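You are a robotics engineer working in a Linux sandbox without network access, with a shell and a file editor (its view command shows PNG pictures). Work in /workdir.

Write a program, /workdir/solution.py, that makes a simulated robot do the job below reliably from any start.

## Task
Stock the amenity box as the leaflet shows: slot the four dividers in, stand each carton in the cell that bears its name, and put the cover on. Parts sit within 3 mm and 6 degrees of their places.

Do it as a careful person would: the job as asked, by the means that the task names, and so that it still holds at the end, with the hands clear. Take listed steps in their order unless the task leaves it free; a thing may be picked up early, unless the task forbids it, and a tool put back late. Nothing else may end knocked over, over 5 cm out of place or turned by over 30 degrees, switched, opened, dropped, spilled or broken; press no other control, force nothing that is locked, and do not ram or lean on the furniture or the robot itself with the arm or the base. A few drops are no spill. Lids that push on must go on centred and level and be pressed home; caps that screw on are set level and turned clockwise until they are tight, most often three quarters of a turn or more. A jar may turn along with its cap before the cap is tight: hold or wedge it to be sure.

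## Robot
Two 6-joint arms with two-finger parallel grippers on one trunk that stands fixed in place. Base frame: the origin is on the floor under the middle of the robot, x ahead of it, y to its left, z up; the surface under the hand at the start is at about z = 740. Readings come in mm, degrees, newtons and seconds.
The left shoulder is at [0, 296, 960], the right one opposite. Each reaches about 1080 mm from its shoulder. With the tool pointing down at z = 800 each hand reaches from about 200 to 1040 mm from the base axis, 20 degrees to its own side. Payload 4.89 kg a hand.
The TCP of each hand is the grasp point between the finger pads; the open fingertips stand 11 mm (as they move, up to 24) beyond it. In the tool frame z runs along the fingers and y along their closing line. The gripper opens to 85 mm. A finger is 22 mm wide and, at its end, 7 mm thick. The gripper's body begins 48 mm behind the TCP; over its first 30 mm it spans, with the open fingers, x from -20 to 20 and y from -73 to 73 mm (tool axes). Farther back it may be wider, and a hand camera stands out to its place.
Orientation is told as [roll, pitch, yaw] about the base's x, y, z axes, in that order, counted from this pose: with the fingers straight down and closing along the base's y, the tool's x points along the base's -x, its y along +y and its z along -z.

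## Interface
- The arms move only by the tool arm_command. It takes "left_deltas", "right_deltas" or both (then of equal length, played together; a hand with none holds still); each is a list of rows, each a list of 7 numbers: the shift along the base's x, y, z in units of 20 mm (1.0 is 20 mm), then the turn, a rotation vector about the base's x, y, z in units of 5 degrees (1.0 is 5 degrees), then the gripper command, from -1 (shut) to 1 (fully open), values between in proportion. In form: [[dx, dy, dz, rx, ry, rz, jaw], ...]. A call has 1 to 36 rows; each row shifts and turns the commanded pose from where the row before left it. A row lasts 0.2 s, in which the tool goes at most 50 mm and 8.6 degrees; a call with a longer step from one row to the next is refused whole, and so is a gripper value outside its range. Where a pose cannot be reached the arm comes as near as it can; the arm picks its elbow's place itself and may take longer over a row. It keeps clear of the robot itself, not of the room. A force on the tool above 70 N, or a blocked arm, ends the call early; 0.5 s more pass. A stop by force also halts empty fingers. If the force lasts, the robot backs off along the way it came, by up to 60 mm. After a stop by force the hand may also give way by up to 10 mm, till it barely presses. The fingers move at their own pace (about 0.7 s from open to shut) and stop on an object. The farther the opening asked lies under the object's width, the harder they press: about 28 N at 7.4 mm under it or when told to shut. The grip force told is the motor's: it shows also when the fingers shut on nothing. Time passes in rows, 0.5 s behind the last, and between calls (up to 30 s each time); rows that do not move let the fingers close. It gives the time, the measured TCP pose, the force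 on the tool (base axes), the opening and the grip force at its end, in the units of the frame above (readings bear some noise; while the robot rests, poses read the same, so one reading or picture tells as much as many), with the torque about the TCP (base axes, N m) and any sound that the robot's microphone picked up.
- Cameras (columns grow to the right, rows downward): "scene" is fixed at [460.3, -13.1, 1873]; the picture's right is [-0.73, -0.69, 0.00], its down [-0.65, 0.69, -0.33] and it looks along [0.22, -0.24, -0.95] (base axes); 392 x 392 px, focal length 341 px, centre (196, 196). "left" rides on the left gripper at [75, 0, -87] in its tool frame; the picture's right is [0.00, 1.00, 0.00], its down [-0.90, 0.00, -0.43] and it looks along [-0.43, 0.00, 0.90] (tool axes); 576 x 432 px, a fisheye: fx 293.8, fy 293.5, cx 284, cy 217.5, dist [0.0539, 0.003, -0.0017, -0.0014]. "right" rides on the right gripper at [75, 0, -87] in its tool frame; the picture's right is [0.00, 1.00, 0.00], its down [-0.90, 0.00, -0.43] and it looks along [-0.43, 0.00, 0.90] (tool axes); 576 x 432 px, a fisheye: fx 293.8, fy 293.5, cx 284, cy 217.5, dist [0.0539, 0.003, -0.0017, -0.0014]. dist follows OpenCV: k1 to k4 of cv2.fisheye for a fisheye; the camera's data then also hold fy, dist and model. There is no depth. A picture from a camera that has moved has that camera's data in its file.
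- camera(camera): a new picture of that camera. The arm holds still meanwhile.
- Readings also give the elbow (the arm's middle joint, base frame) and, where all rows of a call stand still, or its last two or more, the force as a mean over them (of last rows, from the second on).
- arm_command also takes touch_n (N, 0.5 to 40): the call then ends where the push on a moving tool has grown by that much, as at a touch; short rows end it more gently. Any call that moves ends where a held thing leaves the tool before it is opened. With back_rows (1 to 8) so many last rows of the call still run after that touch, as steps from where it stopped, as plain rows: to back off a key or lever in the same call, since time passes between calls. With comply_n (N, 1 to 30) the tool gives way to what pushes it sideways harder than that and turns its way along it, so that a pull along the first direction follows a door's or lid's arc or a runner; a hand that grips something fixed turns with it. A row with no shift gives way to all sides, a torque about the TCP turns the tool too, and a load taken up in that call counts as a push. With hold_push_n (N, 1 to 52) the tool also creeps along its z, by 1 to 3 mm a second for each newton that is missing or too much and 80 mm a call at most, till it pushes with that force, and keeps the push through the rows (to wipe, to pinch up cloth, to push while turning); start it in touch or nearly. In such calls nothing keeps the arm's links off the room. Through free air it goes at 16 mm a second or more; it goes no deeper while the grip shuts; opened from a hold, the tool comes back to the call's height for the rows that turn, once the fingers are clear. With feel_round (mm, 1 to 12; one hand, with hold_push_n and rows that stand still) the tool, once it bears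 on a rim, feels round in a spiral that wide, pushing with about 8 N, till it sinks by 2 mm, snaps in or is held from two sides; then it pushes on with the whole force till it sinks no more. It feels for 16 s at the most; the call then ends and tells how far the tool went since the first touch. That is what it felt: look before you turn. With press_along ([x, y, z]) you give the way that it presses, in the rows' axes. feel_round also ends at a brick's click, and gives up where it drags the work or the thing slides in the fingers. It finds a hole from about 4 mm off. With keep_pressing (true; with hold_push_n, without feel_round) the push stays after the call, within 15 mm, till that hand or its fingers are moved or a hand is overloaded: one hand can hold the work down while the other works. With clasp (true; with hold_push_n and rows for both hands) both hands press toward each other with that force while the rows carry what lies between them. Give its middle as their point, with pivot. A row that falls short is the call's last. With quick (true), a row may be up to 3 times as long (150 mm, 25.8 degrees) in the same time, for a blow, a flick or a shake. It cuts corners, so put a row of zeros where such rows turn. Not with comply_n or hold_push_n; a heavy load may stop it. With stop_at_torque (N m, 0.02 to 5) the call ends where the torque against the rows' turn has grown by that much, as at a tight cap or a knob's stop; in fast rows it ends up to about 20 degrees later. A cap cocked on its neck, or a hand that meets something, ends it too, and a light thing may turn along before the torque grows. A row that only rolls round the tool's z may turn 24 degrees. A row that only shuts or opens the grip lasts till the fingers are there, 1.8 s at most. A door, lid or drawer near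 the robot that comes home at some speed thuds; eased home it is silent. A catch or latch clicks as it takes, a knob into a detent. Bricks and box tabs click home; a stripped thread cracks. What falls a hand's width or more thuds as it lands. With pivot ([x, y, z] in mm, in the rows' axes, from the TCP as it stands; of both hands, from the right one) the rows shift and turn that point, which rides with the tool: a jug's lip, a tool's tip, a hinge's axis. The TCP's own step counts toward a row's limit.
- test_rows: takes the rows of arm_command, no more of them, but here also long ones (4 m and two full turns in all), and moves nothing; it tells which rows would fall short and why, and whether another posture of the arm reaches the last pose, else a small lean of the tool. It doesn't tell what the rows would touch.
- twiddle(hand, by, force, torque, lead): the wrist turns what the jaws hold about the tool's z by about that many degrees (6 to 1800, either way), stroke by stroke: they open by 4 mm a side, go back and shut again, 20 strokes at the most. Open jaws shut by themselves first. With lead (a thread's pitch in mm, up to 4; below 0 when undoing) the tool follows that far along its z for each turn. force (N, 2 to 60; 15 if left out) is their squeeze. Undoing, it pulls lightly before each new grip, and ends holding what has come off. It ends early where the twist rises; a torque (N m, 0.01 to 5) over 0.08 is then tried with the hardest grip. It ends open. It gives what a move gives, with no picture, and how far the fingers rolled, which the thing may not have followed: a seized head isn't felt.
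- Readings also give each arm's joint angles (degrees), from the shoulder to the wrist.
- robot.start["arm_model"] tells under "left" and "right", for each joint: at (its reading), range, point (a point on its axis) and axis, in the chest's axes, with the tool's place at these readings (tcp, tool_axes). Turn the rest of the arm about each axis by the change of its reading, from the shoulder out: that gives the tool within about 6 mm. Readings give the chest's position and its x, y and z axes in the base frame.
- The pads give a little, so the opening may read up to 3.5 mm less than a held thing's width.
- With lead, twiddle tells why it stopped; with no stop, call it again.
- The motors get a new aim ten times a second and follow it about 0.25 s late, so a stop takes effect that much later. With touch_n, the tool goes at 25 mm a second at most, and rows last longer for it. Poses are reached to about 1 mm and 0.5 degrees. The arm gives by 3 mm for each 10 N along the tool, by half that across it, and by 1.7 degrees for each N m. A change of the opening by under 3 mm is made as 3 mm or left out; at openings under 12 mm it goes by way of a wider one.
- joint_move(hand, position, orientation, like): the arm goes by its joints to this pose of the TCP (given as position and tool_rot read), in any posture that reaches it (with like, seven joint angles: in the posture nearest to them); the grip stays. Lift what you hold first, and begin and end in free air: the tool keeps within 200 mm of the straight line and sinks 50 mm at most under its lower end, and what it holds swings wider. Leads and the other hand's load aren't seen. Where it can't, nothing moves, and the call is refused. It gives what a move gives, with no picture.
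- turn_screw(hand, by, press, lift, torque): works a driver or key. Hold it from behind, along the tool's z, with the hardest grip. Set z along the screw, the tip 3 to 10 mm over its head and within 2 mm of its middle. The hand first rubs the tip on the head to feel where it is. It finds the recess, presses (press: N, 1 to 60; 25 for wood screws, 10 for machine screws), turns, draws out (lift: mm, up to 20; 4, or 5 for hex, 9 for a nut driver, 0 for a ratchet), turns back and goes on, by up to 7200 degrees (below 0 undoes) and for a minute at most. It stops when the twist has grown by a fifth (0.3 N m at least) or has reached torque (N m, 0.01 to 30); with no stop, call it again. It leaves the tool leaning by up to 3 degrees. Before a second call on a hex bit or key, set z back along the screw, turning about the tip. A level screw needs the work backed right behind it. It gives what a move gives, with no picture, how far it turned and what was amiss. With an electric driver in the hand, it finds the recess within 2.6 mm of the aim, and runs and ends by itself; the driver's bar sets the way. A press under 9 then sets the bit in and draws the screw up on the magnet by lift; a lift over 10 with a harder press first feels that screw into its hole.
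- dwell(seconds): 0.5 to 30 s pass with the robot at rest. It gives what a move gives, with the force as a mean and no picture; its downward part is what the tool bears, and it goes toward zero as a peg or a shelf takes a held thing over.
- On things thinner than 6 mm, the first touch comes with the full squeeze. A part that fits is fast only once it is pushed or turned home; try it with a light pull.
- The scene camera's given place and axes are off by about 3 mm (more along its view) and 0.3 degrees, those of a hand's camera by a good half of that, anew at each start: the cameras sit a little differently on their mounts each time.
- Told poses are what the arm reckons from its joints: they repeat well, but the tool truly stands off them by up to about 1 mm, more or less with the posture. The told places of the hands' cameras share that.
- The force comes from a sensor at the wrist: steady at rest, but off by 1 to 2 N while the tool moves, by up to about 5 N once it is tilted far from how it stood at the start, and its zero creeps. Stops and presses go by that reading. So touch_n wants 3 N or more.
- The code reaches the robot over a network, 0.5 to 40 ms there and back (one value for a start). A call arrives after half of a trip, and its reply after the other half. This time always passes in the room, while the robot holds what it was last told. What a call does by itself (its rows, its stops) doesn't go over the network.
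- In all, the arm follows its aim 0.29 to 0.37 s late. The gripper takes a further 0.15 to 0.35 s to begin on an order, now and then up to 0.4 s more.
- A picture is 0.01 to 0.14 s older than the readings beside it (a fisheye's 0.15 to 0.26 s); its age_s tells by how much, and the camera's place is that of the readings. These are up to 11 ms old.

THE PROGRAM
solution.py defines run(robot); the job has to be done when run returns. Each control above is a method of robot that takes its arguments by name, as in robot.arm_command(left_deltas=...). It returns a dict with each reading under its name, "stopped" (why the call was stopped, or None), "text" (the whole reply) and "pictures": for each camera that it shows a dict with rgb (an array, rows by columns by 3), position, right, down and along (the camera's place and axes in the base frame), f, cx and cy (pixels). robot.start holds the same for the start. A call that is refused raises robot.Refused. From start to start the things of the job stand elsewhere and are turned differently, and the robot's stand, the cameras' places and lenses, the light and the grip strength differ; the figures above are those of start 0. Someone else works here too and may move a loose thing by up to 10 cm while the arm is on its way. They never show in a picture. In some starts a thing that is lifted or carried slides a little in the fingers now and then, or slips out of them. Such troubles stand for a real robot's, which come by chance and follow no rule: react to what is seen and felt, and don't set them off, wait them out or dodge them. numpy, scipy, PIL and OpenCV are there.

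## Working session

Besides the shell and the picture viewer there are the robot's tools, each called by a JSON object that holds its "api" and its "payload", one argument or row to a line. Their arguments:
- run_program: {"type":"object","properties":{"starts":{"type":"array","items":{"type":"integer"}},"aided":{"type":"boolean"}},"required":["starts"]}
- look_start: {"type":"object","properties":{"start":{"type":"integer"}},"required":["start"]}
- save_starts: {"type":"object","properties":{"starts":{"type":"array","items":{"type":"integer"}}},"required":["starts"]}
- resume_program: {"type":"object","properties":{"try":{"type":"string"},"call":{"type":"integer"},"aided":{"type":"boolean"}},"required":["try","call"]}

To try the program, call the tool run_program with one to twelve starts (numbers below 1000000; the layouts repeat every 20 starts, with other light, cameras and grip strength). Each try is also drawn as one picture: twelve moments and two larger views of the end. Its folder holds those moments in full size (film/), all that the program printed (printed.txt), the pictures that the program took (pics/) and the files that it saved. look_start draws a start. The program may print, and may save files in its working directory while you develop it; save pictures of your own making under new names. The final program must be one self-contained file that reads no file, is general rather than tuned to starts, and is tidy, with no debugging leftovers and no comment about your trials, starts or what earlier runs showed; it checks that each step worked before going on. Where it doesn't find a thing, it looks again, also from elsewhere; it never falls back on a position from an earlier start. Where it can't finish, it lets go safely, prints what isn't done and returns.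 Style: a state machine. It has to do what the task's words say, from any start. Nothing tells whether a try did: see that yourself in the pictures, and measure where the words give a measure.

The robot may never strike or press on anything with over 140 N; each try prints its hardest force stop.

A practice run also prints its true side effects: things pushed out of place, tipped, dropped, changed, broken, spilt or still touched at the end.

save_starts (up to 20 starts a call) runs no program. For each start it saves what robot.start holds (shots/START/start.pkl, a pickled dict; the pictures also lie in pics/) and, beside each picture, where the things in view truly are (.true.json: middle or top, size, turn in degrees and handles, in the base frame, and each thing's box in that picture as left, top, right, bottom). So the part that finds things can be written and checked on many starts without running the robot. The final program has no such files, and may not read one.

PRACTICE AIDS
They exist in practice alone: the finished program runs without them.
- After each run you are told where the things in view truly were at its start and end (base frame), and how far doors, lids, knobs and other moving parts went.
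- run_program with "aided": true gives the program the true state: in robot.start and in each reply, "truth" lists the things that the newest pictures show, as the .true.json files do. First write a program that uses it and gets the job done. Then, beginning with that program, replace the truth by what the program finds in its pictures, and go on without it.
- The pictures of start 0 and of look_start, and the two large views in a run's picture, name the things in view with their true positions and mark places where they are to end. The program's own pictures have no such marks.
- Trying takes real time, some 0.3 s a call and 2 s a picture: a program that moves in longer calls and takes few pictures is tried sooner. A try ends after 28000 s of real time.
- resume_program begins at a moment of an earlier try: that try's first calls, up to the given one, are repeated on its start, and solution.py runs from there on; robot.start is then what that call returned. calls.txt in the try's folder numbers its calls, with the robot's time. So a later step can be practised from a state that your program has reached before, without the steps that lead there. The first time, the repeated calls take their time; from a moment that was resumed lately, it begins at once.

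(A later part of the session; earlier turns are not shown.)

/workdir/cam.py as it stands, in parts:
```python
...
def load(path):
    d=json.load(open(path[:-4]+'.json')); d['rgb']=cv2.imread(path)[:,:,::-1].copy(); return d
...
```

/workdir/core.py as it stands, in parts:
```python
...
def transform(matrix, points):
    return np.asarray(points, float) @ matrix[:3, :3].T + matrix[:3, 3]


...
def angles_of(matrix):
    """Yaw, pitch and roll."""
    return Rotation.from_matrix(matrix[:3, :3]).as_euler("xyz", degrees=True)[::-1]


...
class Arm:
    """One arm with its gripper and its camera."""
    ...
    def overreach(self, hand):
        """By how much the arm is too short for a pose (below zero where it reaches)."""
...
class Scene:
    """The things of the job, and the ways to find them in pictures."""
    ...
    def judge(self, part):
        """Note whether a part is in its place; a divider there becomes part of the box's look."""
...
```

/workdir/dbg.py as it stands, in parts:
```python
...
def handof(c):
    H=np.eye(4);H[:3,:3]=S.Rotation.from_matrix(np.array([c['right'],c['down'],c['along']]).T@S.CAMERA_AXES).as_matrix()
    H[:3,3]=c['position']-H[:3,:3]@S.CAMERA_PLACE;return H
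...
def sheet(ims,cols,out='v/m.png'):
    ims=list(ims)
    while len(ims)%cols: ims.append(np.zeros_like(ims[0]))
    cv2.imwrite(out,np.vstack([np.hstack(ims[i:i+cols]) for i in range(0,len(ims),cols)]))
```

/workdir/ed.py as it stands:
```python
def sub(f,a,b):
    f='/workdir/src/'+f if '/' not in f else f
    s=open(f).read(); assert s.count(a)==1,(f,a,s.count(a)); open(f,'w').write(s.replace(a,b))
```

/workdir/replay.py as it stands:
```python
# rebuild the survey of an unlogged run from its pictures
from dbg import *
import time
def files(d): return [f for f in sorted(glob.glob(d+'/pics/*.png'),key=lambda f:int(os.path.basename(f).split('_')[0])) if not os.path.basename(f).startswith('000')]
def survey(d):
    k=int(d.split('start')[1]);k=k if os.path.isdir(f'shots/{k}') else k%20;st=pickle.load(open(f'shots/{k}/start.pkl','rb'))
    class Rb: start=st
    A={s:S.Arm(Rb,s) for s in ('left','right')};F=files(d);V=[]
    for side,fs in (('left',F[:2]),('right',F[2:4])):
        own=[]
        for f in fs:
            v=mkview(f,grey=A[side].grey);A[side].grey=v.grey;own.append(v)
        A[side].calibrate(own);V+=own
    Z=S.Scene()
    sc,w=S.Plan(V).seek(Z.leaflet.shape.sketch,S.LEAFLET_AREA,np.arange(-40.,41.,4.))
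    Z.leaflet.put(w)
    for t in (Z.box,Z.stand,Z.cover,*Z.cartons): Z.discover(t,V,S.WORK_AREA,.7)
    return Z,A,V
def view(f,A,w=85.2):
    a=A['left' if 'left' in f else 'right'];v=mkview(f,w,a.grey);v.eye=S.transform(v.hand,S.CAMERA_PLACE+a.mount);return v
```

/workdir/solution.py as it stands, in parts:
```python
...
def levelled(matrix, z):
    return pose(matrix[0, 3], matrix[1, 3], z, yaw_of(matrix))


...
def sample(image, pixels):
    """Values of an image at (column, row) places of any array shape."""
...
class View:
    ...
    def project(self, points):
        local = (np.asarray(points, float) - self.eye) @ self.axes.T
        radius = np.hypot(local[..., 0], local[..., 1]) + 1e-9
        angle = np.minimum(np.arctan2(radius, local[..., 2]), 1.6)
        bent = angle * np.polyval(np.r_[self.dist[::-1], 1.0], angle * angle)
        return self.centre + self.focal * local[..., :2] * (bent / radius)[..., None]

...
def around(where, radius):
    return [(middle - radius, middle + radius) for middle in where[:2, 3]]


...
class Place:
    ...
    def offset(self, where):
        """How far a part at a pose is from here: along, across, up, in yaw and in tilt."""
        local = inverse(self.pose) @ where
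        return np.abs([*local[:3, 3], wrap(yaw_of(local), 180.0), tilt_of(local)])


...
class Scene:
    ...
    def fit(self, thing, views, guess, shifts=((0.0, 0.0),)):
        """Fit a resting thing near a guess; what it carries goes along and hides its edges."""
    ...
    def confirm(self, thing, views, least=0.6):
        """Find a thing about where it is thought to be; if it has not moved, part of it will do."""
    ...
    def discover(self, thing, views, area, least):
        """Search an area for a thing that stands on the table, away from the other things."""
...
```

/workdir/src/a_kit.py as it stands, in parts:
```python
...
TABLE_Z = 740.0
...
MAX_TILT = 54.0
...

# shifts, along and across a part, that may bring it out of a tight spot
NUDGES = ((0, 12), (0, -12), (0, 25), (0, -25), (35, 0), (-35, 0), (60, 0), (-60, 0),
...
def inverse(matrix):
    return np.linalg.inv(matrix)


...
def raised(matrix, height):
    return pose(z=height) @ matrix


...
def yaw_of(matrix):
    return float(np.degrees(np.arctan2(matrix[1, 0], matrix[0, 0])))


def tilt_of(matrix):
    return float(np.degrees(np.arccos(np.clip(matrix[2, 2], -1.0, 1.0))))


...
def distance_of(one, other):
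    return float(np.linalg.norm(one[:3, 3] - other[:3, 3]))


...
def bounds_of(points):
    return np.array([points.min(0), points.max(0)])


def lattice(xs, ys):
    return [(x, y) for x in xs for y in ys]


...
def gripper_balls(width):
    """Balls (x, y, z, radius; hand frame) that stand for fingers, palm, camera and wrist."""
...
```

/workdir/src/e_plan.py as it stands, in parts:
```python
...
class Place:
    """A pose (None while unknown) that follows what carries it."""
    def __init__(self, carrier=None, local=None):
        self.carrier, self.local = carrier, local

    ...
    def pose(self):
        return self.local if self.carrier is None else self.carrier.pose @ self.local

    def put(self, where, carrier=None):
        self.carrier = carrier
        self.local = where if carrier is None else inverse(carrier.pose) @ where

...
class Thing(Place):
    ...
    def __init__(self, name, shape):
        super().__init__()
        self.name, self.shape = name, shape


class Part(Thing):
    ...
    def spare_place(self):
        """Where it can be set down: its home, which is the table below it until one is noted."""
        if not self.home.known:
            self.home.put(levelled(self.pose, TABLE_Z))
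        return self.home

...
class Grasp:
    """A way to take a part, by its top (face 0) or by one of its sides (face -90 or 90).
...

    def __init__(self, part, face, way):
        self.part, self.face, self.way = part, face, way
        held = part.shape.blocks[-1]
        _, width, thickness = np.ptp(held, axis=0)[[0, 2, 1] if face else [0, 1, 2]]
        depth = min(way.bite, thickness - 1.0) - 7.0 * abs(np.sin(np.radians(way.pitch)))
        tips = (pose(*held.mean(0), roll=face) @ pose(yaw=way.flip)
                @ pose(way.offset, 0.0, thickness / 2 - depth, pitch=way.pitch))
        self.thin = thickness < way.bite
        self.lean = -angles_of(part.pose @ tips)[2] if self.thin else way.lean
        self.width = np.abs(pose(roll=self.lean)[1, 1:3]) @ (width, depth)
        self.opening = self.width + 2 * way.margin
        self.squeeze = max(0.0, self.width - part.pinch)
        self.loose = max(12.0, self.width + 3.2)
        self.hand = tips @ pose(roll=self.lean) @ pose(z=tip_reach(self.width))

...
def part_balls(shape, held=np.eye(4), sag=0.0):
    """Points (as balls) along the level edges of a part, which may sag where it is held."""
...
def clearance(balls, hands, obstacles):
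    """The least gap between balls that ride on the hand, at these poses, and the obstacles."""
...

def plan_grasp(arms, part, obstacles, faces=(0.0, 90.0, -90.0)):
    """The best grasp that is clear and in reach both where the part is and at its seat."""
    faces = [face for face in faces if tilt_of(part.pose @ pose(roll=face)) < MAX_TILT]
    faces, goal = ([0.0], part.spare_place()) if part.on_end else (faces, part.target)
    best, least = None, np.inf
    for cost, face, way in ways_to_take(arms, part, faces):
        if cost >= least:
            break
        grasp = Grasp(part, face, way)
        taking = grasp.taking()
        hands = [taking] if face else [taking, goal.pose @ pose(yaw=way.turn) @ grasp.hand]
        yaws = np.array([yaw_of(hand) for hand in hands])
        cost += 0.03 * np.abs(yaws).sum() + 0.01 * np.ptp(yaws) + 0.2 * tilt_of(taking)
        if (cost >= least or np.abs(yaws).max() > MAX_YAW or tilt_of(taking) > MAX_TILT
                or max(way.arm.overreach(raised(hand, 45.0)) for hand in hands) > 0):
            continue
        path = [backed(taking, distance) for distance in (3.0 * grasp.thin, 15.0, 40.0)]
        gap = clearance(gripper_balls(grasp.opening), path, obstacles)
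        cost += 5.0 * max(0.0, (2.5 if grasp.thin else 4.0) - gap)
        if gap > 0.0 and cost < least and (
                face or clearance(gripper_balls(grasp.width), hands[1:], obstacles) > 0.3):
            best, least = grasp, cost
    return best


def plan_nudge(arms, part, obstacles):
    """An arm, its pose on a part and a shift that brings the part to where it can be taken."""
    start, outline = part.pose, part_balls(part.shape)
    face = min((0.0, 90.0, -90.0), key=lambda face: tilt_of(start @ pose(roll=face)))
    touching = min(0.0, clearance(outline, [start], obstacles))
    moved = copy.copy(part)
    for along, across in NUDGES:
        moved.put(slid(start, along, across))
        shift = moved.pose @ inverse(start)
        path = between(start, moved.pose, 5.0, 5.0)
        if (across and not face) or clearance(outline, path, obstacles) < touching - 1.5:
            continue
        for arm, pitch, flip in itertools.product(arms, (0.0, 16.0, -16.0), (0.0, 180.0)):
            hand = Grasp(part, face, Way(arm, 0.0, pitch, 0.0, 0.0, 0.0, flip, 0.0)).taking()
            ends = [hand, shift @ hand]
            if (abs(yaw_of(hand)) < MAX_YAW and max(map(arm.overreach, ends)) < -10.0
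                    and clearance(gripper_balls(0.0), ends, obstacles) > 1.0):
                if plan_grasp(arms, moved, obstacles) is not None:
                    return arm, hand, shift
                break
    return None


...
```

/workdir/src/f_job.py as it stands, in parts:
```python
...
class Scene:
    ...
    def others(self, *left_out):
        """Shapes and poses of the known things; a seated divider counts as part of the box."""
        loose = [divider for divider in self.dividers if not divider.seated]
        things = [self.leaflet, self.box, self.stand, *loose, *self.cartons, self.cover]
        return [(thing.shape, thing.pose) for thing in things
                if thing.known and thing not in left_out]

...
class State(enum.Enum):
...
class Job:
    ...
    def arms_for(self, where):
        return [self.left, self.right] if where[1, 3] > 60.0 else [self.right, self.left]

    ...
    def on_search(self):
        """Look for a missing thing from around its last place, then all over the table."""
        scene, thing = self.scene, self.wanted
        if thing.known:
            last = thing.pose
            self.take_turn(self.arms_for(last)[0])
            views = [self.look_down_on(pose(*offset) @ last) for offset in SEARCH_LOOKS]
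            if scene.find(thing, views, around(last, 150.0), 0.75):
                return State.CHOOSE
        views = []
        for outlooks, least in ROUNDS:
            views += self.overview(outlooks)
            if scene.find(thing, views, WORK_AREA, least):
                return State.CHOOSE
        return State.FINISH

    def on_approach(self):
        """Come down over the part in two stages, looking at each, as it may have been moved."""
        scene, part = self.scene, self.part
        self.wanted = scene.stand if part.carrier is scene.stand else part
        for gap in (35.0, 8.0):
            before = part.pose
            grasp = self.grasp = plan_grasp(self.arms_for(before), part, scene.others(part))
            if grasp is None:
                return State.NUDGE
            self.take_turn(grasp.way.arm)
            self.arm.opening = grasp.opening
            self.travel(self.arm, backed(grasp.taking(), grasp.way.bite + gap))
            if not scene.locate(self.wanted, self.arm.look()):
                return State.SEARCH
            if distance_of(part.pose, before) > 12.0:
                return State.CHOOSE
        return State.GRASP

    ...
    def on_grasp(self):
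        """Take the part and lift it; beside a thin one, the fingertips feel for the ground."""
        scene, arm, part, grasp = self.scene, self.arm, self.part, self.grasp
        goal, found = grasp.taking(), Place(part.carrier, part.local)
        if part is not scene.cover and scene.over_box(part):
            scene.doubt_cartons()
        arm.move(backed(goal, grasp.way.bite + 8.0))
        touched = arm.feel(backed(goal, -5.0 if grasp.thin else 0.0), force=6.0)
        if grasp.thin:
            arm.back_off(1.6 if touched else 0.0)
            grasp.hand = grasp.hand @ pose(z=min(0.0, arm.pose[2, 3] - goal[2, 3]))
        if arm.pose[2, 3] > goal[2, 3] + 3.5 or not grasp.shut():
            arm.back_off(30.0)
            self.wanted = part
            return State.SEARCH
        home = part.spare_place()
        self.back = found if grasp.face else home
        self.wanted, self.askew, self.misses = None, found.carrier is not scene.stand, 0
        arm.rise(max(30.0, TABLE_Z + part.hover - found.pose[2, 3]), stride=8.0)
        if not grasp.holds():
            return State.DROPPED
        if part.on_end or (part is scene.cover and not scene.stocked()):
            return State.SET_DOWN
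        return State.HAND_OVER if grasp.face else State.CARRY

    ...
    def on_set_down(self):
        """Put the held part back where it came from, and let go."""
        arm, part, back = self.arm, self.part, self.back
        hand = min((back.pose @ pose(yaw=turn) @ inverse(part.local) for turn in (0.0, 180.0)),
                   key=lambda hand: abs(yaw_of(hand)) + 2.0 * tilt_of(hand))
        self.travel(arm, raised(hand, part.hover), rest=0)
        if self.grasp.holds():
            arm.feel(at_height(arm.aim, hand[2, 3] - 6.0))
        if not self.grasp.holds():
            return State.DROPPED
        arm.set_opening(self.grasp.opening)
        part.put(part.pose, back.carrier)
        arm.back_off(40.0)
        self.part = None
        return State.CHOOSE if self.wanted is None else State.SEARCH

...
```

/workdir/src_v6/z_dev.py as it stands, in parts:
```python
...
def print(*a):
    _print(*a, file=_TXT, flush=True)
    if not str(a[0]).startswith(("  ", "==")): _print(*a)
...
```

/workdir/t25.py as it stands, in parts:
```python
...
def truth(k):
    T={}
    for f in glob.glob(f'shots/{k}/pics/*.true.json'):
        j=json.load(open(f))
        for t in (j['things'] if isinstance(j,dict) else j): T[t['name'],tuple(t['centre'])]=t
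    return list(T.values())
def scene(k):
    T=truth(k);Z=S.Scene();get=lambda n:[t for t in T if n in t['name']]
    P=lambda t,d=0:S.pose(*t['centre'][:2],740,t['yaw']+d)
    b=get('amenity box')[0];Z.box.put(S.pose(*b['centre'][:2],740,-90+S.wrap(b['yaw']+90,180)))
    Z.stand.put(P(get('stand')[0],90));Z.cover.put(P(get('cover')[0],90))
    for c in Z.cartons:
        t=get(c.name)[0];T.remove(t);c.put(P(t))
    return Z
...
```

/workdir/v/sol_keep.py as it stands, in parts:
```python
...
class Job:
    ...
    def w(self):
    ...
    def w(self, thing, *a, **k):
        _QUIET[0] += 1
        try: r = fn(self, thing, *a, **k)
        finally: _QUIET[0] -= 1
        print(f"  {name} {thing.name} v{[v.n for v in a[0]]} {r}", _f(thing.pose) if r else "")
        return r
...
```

```bash
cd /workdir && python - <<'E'
from ed import sub
sub('e_plan.py','''    def __init__(self, part, face, way):
        self.part, self.face, self.way = part, face, way
''','''    def __init__(self, part, face, way, halt=None):
        self.part, self.face, self.way = part, face, way
        self.halt = halt    # where the part is set down, if this grasp does not suit its seat
''')
sub('e_plan.py','''def plan_grasp(arms, part, obstacles, faces=(0.0, 90.0, -90.0)):
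    """The best grasp that is clear and in reach both where the part is and at its seat."""
    faces = [face for face in faces if tilt_of(part.pose @ pose(roll=face)) < MAX_TILT]
    faces, goal = ([0.0], part.spare_place()) if part.on_end else (faces, part.target)
    best, least = None, np.inf
''','''def plan_grasp(arms, part, obstacles, faces=(0.0, 90.0, -90.0), halt=None):
    """The best grasp that is clear and in reach both where the part is and where it goes."""
    faces = [face for face in faces if tilt_of(part.pose @ pose(roll=face)) < MAX_TILT]
    if part.on_end:
        faces, halt = [0.0], halt or part.spare_place()
    goal, best, least = halt or part.target, None, np.inf
''')
sub('e_plan.py','''        grasp = Grasp(part, face, way)
        taking''','''        grasp = Grasp(part, face, way, halt)
        taking''')
sub('e_plan.py','''def plan_nudge(arms''','''def plan_relay(arms, part, obstacles):
    """A grasp that brings a part to a free spot among the things, where it can be taken anew."""
    start, outline, moved = part.pose, part_balls(part.shape), copy.copy(part)
    low, high = bounds_of(np.array([start[:2, 3], *(where[:2, 3] for _, where in obstacles)]))
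    spots = [pose(x, y, TABLE_Z, yaw_of(start))
             for x, y in lattice(*map(np.arange, low, high, (RELAY_GRID, RELAY_GRID)))]
    for spot in sorted(spots, key=lambda spot: distance_of(spot, start)):
        moved.put(spot)
        if (arms[0].overreach(raised(spot, 100.0)) < -30.0
                and clearance(outline, [raised(spot, RELAY_ROOM + 0.1)], obstacles) > RELAY_ROOM
                and plan_grasp(arms, moved, obstacles)):
            return plan_grasp(arms, part, obstacles, (0.0,), Place(None, spot))
    return None


def plan_nudge(arms''')
sub('a_kit.py','''# shifts, along and across a part''','''# spots where a carton may be set down on its way: their spacing, and the room around them
RELAY_GRID = 30.0
RELAY_ROOM = 25.0

# shifts, along and across a part''')
sub('f_job.py','''            before = part.pose
            grasp = self.grasp = plan_grasp(self.arms_for(before), part, scene.others(part))
            if grasp is None:
                return State.NUDGE
''','''            before, arms, others = part.pose, self.arms_for(part.pose), scene.others(part)
            grasp = plan_grasp(arms, part, others)
            if grasp is None and part in scene.cartons:
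                grasp = plan_relay(arms, part, others)
            if grasp is None:
                return State.NUDGE
            self.grasp = grasp
''')
sub('f_job.py','''        home = part.spare_place()
        self.back = found if grasp.face else home
''','''        part.home = grasp.halt or part.spare_place()
        self.back = found if grasp.face else part.home
''')
sub('f_job.py','''        if part.on_end or (part is scene.cover''','''        if grasp.halt or (part is scene.cover''')
sub('f_job.py','''        """Put the held part back where it came from, and let go."""
        arm, part, back = self.arm, self.part, self.back
        hand = min((back.pose @ pose(yaw=turn) @ inverse(part.local) for turn in (0.0, 180.0)),
                   key=lambda hand: abs(yaw_of(hand)) + 2.0 * tilt_of(hand))
''','''        """Put the held part where it came from, or at its halt, and let go."""
        arm, part, back = self.arm, self.part, self.back

        def effort(hand):
            gap = clearance(gripper_balls(arm.width), [hand], self.scene.others(part))
            excess = max(0.0, -gap, arm.overreach(raised(hand, part.hover)))
            return abs(yaw_of(hand)) + 2.0 * tilt_of(hand) + 20.0 * excess

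        hand = min((back.pose @ pose(yaw=turn) @ inverse(part.local) for turn in (0.0, 180.0)),
                   key=effort)
''')
E
sh build.sh none; awk 'length>100 {print FILENAME": "FNR}' src/[a-f]*.py
cat > mk_scenes.py <<'E'
from replay import *
from multiprocessing import Pool
def one(d):
    Z,A,V=survey(d)
    return int(d.split('start')[1])%20,[t.pose if t.known else None for t in (Z.leaflet,Z.box,Z.stand,Z.cover,*Z.cartons)]
if __name__=='__main__':
    D={}
    for d in sorted(glob.glob('runs/034*')+glob.glob('runs/035*')+glob.glob('runs/039*')): D[int(d.split('start')[1])%20]=d
    out=dict(Pool(2).map(one,list(D.values())))
    pickle.dump(out,open('v/scenes.pkl','wb'));print(sorted(out),[k for k,v in out.items() if any(p is None for p in v)])
E
time python mk_scenes.py
```

```text
[0, 1, 2, 3, 4, 5, 6, 7, 8, 9, 10, 11, 12, 13, 14, 15, 16, 17, 18, 19] [4, 11]
real	1m51.510s
user	3m25.132s
sys	0m4.859s
```

```bash
cd /workdir && cat > mc.py <<'E'
# planner Monte Carlo: is there a plan for every part, also after something was moved by up to 10 cm?
from dbg import *
import sys,time,collections
from multiprocessing import Pool
SC=pickle.load(open('v/scenes.pkl','rb'))
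def scene(k):
    Z=S.Scene();T=(Z.leaflet,Z.box,Z.stand,Z.cover,*Z.cartons)
    tr=[]
    for f in glob.glob(f'shots/{k}/pics/*.true.json'):
        j=json.load(open(f));tr+=j if isinstance(j,list) else j.get('things',[])
    for t,P in zip(T,SC[k]):
        if P is not None: t.put(P)
    for t in T:
        if not t.known:
            c=[x for x in tr if t.name in x['name'] and all(np.hypot(*(o.pose[:2,3]-x['centre'][:2]))>10 for o in T if o.known)][0]
            t.put(S.pose(*c['centre'][:2],740,c['yaw']))
    return Z
def free(Z,t,gap):
    pts=[S.transform(t.pose,S.part_balls(t.shape)[:,:3])]+[S.transform(d.pose,S.part_balls(d.shape)[:,:3]) for d in Z.dividers if d.carrier is t]
    B=np.concatenate(pts);B[:,2]=740+gap+.1
    oth=Z.others(t,*[p for p in Z.parts if p.carrier is t])
    return S.clearance(np.c_[B,np.zeros(len(B))],[np.eye(4)],oth)>gap
def job(a):
    k,seed=a;rng=np.random.default_rng(seed*100+k)
    class Rb: start=pickle.load(open(f'shots/{k}/start.pkl','rb'))
    L,R=S.Arm(Rb,'left'),S.Arm(Rb,'right');out=[]
    for i in range(14):
        Z=scene(k);part=Z.parts[i]
        for p in Z.parts[:i]: p.put(p.target.pose,Z.box);Z.judge(p)
        Z.leaflet.put(Z.leaflet.pose@S.pose(*rng.normal(0,4,2),0,rng.normal(0,1.5)))
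        t=part.carrier or part
        if MODE=='box': t=Z.box
        P=t.pose
        for _ in range(30):
            r=rng.uniform(0,4) if MODE=='noise' else rng.uniform(40,100);an=rng.uniform(0,6.283)
            t.put(S.pose(r*np.cos(an),r*np.sin(an))@P@S.pose(yaw=rng.normal(0,1 if MODE=='noise' else 12)))
            if MODE=='noise' or free(Z,t,15.): break
            t.put(P)
        arms=[L,R] if part.pose[1,3]>60 else [R,L];oth=Z.others(part);t0=time.time()
        g=S.plan_grasp(arms,part,oth);how='direct'
        if g is None and part in Z.cartons: g=S.plan_relay(arms,part,oth);how='relay'
        if g is None: how='nudge' if S.plan_nudge(arms,part,oth) else 'NONE'
        out.append((how,k,seed,part.name,np.round(np.r_[part.pose[:2,3],S.yaw_of(part.pose)]).tolist(),np.round(np.r_[Z.box.pose[:2,3],S.yaw_of(Z.box.pose)]).tolist(),g and g.halt and np.round(g.halt.pose[:2,3]).tolist(),round(time.time()-t0)))
    return out
MODE=sys.argv[1] if len(sys.argv)>1 else 'noise'
if __name__=='__main__':
    res=sum(Pool(2).map(job,[(k,s) for s in range(int(sys.argv[2])) for k in range(20)],1),[])
    print(MODE,collections.Counter(r[0] for r in res))
    for r in [r for r in res if r[0]!='direct'][:int(sys.argv[3]) if len(sys.argv)>3 else 25]: print(*r)
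E
time python mc.py noise 8
```

```text
noise Counter({'direct': 2235, 'relay': 5})
relay 2 0 shower cap carton [997.0, -358.0, 104.0] [778.0, -93.0, -91.0] [825.0, -541.0] 3
relay 2 3 shower cap carton [995.0, -357.0, 102.0] [778.0, -93.0, -91.0] [825.0, -541.0] 3
relay 2 5 shower cap carton [996.0, -360.0, 103.0] [778.0, -93.0, -91.0] [825.0, -541.0] 3
relay 2 6 shower cap carton [996.0, -357.0, 103.0] [778.0, -93.0, -91.0] [825.0, -541.0] 3
relay 2 7 shower cap carton [996.0, -354.0, 101.0] [778.0, -93.0, -91.0] [825.0, -541.0] 3
real	1m28.956s
user	2m56.069s
sys	0m0.367s
```

```bash
cd /workdir; time timeout 560 python mc.py moved 10 30
```

```text
moved Counter({'direct': 2781, 'relay': 18, 'NONE': 1})
relay 2 0 shower cap carton [1040.0, -346.0, 115.0] [778.0, -93.0, -91.0] [825.0, -541.0] 3
relay 4 0 cotton buds carton [1001.0, -269.0, 98.0] [794.0, -3.0, -91.0] [901.0, -247.0] 2
relay 16 0 dental kit carton [1004.0, -205.0, 112.0] [764.0, 79.0, -77.0] [904.0, -209.0] 3
relay 4 2 cotton buds carton [989.0, -206.0, 106.0] [794.0, -3.0, -91.0] [901.0, -247.0] 2
relay 6 2 dental kit carton [1022.0, -216.0, 88.0] [758.0, 73.0, 103.0] [902.0, -206.0] 2
relay 12 2 dental kit carton [1040.0, -357.0, 79.0] [772.0, -6.0, -88.0] [926.0, -431.0] 2
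relay 4 3 cotton buds carton [1000.0, -206.0, 91.0] [794.0, -3.0, -91.0] [901.0, -217.0] 2
relay 4 4 cotton buds carton [1042.0, -237.0, 94.0] [794.0, -3.0, -91.0] [901.0, -247.0] 3
relay 6 4 dental kit carton [1021.0, -187.0, 99.0] [758.0, 73.0, 103.0] [902.0, -206.0] 2
relay 12 4 dental kit carton [1063.0, -342.0, 80.0] [772.0, -6.0, -88.0] [926.0, -431.0] 3
relay 2 5 shower cap carton [1040.0, -433.0, 115.0] [778.0, -93.0, -91.0] [825.0, -541.0] 3
relay 12 5 dental kit carton [1092.0, -387.0, 64.0] [772.0, -6.0, -88.0] [926.0, -431.0] 3
relay 2 6 shower cap carton [1068.0, -422.0, 107.0] [778.0, -93.0, -91.0] [825.0, -541.0] 3
relay 6 6 dental kit carton [1025.0, -255.0, 83.0] [758.0, 73.0, 103.0] [902.0, -266.0] 2
relay 12 6 dental kit carton [1049.0, -385.0, 85.0] [772.0, -6.0, -88.0] [926.0, -431.0] 2
relay 2 7 shower cap carton [1044.0, -381.0, 97.0] [778.0, -93.0, -91.0] [825.0, -541.0] 2
relay 4 7 cotton buds carton [1018.0, -191.0, 84.0] [794.0, -3.0, -91.0] [901.0, -217.0] 2
relay 2 8 shower cap carton [1034.0, -403.0, 102.0] [778.0, -93.0, -91.0] [825.0, -541.0] 3
NONE 4 8 cotton buds carton [1043.0, -221.0, 101.0] [794.0, -3.0, -91.0] None 4
real	2m29.832s
user	4m55.625s
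sys	0m0.440s
```

```bash
cd /workdir && time timeout 560 python mc.py box 5 30
```

```text
box Counter({'direct': 1395, 'relay': 4, 'NONE': 1})
relay 2 1 shower cap carton [995.0, -357.0, 102.0] [826.0, -64.0, -101.0] [825.0, -541.0] 3
relay 2 2 shower cap carton [995.0, -357.0, 102.0] [778.0, -93.0, -91.0] [825.0, -541.0] 3
NONE 12 2 cover [596.0, -1.0, 2.0] [871.0, -4.0, -102.0] None 0
relay 2 3 shower cap carton [995.0, -357.0, 102.0] [778.0, -93.0, -91.0] [825.0, -541.0] 3
relay 2 4 shower cap carton [995.0, -357.0, 102.0] [778.0, -93.0, -91.0] [825.0, -541.0] 3
real	1m18.685s
user	2m35.200s
sys	0m0.307s
```

```bash
cd /workdir && cat > story.py <<'E'
import sys
from replay import *
d=sys.argv[1]
for f in files(d):
    c=json.load(open(f[:-3]+'json')); H=handof({k:np.array(c[k]) for k in ('right','down','along','position')})
    print(os.path.basename(f)[:5],*np.round(np.r_[H[:3,3],S.angles_of(H)[:1]]).astype(int).tolist(),end=' | ')
E
python story.py runs/039_start210
```

```text
004_l 450 250 1080 0 | 006_l 680 200 1100 0 | 010_r 451 -349 1081 0 | 013_r 700 -349 1091 0 | 017_l 503 436 826 -29 | 019_l 504 437 800 -28 | 027_l 686 141 835 -85 | 048_l 686 142 835 -85 | 062_l 706 125 823 -84 | 065_l 524 474 826 -28 | 067_l 523 475 799 -28 | 075_l 686 145 835 -84 | 086_l 669 121 823 -84 | 089_l 525 329 826 -28 | 091_l 525 329 799 -28 | 098_l 656 107 835 6 | 111_l 686 140 823 6 | 113_l 544 367 825 -28 | 116_l 544 367 799 -28 | 123_l 667 -6 836 6 | 134_l 702 -33 817 6 | 138_r 466 -475 833 24 | 140_r 466 -474 806 25 | 147_r 718 178 838 96 | 155_r 720 176 836 95 | 157_r 443 -172 832 -13 | 159_r 443 -171 806 -13 | 166_r 682 174 838 -84 | 173_r 681 175 835 -84 | 175_r 553 -103 833 -80 | 177_r 554 -102 806 -80 | 185_r 543 -102 941 0 | 187_r 483 -12 941 0 | 189_r 483 -192 940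 0 | 191_r 624 -102 941 0 | 194_r 553 -104 835 -80 | 196_r 554 -103 807 -81 | 202_r 645 169 838 -84 | 208_r 644 169 840 -84 | 210_r 464 -242 834 18 | 212_r 464 -241 807 18 | 219_r 730 57 838 -84 | 226_r 731 58 836 -84 | 228_r 872 -235 834 42 | 230_r 872 -232 807 42 | 237_r 692 53 838 95 | 243_r 693 53 836 96 | 246_r 771 -226 832 -89 | 248_r 771 -223 806 -89 | 254_r 657 51 838 -85 | 261_r 656 49 836 -84 | 263_r 387 -328 834 38 | 265_r 388 -327 807 38 | 272_r 740 -64 838 95 | 278_r 742 -64 836 95 | 280_r 607 -173 833 20 | 282_r 607 -172 806 20 | 292_r 632 -133 940 0 | 294_r 572 -42 940 0 | 296_r 573 -222 940 0 | 298_r 712 -132 940 0 | 300_r 719 177 836 95 | 303_r 681 174 836 -85 | 305_r 643 169 842 -85 | 307_r 730 57 837 -84 | 309_r 692 54 837 95 | 311_r 657 51 837 -84 | 313_r 741 -62 837 95 | 316_r 631 -145 833 -6 | 318_r 631 -145 807 -6 | 324_r 705 -64 839 -85 | 334_r 704 -66 836 -85 | 336_r 572 -327 834 62 | 338_r 573 -326 807 63 | 344_r 668 -70 838 95 | 351_r 668 -69 836 95 | 353_r 668 -68 836 95 | 355_r 720 178 836 95 | 357_r 682 176 837 -85 | 359_r 644 171 842 -85 | 361_r 731 58 837 -85 | 363_r 693 53 837 95 | 366_r 655 50 837 -85 | 368_r 742 -63 837 95 | 370_r 705 -64 837 -85 | 372_r 450 40 863 -2 | 374_r 440 40 941 -1 | 376_r 380 129 941 -1 | 378_r 380 -50 941 -1 | 380_r 520 39 941 -1 | 384_l 471 99 862 -1 | 386_l 472 99 835 -1 | 392_l 729 55 863 6 | 398_l 694 53 858 6 | 
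```

```bash
cd /workdir && python - <<'E'
from ed import sub
sub('f_job.py','''        scene, part = self.scene, self.part
        part.put(levelled(part.pose, TABLE_Z))
''','''        scene, part = self.scene, self.part
        print(f"The {part.name} has slipped out of the fingers.")
        part.put(levelled(part.pose, TABLE_Z))
''')
sub('f_job.py','''        scene, thing = self.scene, self.wanted
        if thing.known:
''','''        scene, thing = self.scene, self.wanted
        print(f"Searching for the {thing.name}.")
        if thing.known:
''')
E
sh build.sh final && python -c "import ast;ast.parse(open('solution.py').read())" && awk 'length>100' solution.py | wc -l
```

```text
0
```

{"api": "run_program", "payload": {
  "starts": [202]
}}

```text
start 202: the program ran to its end; ended at 662 s after 326 calls; force stops 0; side effects: none; picture: runs/041_start202/film.png
truly, at the start (base frame, mm): amenity box middle [780.0, -91.0, 755.0], turned -91.0 degrees; long divider middle [714.0, 292.0, 756.0], turned 14.0 degrees; short divider middle [734.0, 210.0, 756.0], turned 14.0 degrees; long divider middle [724.0, 251.0, 756.0], turned 14.0 degrees; short divider middle [744.0, 169.0, 756.0], turned 14.0 degrees; shower cap carton middle [997.0, -355.0, 757.0], turned -77.0 degrees; cotton buds carton middle [534.0, -423.0, 757.0], turned -30.0 degrees; shoe sponge carton middle [644.0, -520.0, 757.0], turned -75.0 degrees; dental kit carton middle [722.0, -368.0, 757.0], turned -81.0 degrees; dental kit carton middle [890.0, -431.0, 757.0], turned -99.0 degrees; comb carton middle [816.0, -385.0, 757.0], turned -90.0 degrees; sewing kit carton middle [605.0, -445.0, 757.0], turned 95.0 degrees; ear plugs carton middle [556.0, -316.0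, 757.0], turned 176.0 degrees; hand cream carton middle [726.0, -539.0, 757.0], turned -173.0 degrees; bamboo cover middle [614.0, -99.0, 771.0], turned -91.0 degrees; divider stand middle [729.0, 231.0, 746.0], turned -76.0 degrees
truly, at the end (base frame, mm): amenity box middle [777.0, -90.0, 755.0], turned -91.0 degrees; long divider middle [759.0, -89.0, 758.0], turned 89.0 degrees; short divider middle [776.0, -176.0, 758.0], turned -1.0 degrees; long divider middle [795.0, -90.0, 758.0], turned -91.0 degrees; short divider middle [779.0, -3.0, 758.0], turned -1.0 degrees; dental kit carton middle [776.0, -90.0, 764.0], turned -90.0 degrees; dental kit carton middle [740.0, -89.0, 764.0], turned -90.0 degrees; comb carton middle [815.0, -90.0, 764.0], turned -90.0 degrees; bamboo cover middle [777.0, -90.0, 778.0], turned -91.0 degrees
The box is stocked and covered.
```

```bash
cd /workdir; cp solution.py final_candidate_2.py; python story.py runs/041_start202 | tr '|' '\n' | sed -n '27,40p' | tr '\n' '|'; echo; cat > verify.py <<'E'
# measure every part against its seat in the last open-box pictures of unlogged runs
import sys
from replay import *
from multiprocessing import Pool
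def one(d):
    Z,A,V=survey(d);F=files(d)
    H=[handof({k:np.array(c[k]) for k in ('right','down','along','position')}) for c in (json.load(open(f[:-3]+'json')) for f in F)]
    end=H[-1][:2,3]
    idx=[i for i in range(len(F)-2) if H[i][2,3]<852 and np.hypot(*(H[i][:2,3]-end))<150]
    while len(idx)>1 and idx[-1]-idx[-2]>1 or np.hypot(*(H[idx[-1]][:2,3]-H[idx[-2]][:2,3]))<5: idx.pop()
    idx=idx[-9:];W={i:view(F[i],A) for i in idx}
    for p in Z.parts[:13]: p.put(p.seat.pose,Z.box);p.seated=True
    Z.judge(Z.parts[0]);Z.cover.local=None
    Z.box.put(S.pose(*end,740,S.yaw_of(Z.box.pose)))
    Z.confirm(Z.box,list(W.values())) or Z.discover(Z.box,list(W.values()),S.around(Z.box.pose,40.),.5)
    out=[];worst=0;yaw=0;sup=1
    for p in Z.parts[4:13]:
        i=min(idx[::-1],key=lambda i:round(np.hypot(*(H[i][:2,3]-p.seat.pose[:2,3]))/8))
        Z.confirm(Z.box,[W[i]]);fit=Z.fit(p,[W[i]],p.pose,S.SHIFTS);o=p.seat.offset(fit.pose)
        out.append(f'{np.hypot(*o[:2]):.1f}');worst=max(worst,np.hypot(*o[:2]));yaw=max(yaw,o[3]);sup=min(sup,fit.support)
    i=min(idx,key=lambda i:np.hypot(*(H[i][:2,3]-end)))
    # top view of the box, rectified at the height of the cartons' tops, blended from the nearest pictures
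    xs,ys=np.meshgrid(np.arange(-172,172,.5),np.arange(72,-72,-.5));G=S.transform(Z.box.pose,np.stack([xs,ys,np.full_like(xs,41.5)],-1))
    best=np.zeros(xs.shape);im=np.zeros((*xs.shape,3),np.uint8)
    for v in W.values():
        px=v.project(G);w=S.sample(v.free,px)/np.linalg.norm(G-v.eye,axis=-1);m=w>best
        im[m]=S.sample(v.rgb,px)[m][:,::-1];best[m]=w[m]
    cv2.putText(im,d[-3:],(4,14),0,.5,(0,255,255),1)
    return f"{d[5:]} cartons off {' '.join(out)} | worst {worst:.1f} mm {yaw:.1f} deg, least support {sup:.2f}",im
if __name__=='__main__':
    R=Pool(2).map(one,sorted(sum([glob.glob('runs/'+a+'*') for a in sys.argv[1:]],[])),1)
    for r,_ in R: print(r)
    sheet([im for _,im in R],2)
E
time python verify.py 041 039_start201 039_start205 039_start206 039_start207 039_start210
```

```text
 159_r 816 31 813 90 | 165_r 815 29 837 90 | 171_r 816 28 835 89 | 173_r 532 -424 834 -29 | 175_r 532 -424 806 -29 | 182_r 779 30 838 -90 | 189_r 778 31 836 -91 | 192_r 985 -350 832 103 | 195_r 988 -358 805 104 | 206_r 822 -541 833 -76 | 208_r 823 -541 806 -76 | 215_r 741 31 838 -90 | 221_r 740 32 836 -90 | 224_r 815 -385 833 90 |
039_start201 cartons off 0.8 0.8 1.5 0.6 0.3 0.4 1.1 0.9 0.9 | worst 1.5 mm 0.6 deg, least support 0.78
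039_start205 cartons off 1.0 0.4 1.2 0.9 0.8 1.4 0.8 0.6 1.8 | worst 1.8 mm 0.4 deg, least support 0.84
039_start206 cartons off 1.1 0.9 0.9 1.4 0.9 1.4 1.4 0.8 1.0 | worst 1.4 mm 0.3 deg, least support 0.74
039_start207 cartons off 0.4 1.2 0.4 1.2 0.5 1.4 0.8 1.1 0.6 | worst 1.4 mm 0.3 deg, least support 0.73
039_start210 cartons off 1.7 0.8 1.1 1.4 0.4 0.4 1.4 0.1 1.2 | worst 1.7 mm 0.4 deg, least support 0.76
041_start202 cartons off 0.7 1.6 1.7 1.2 0.4 0.4 1.3 1.4 0.7 | worst 1.7 mm 0.9 deg, least support 0.82
real	0m50.088s
user	1m30.890s
sys	0m1.606s
```

View /workdir/v/m.png

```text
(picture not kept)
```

```bash
cd /workdir; cmp solution.py final_candidate_2.py
```

```text
(no output)
```

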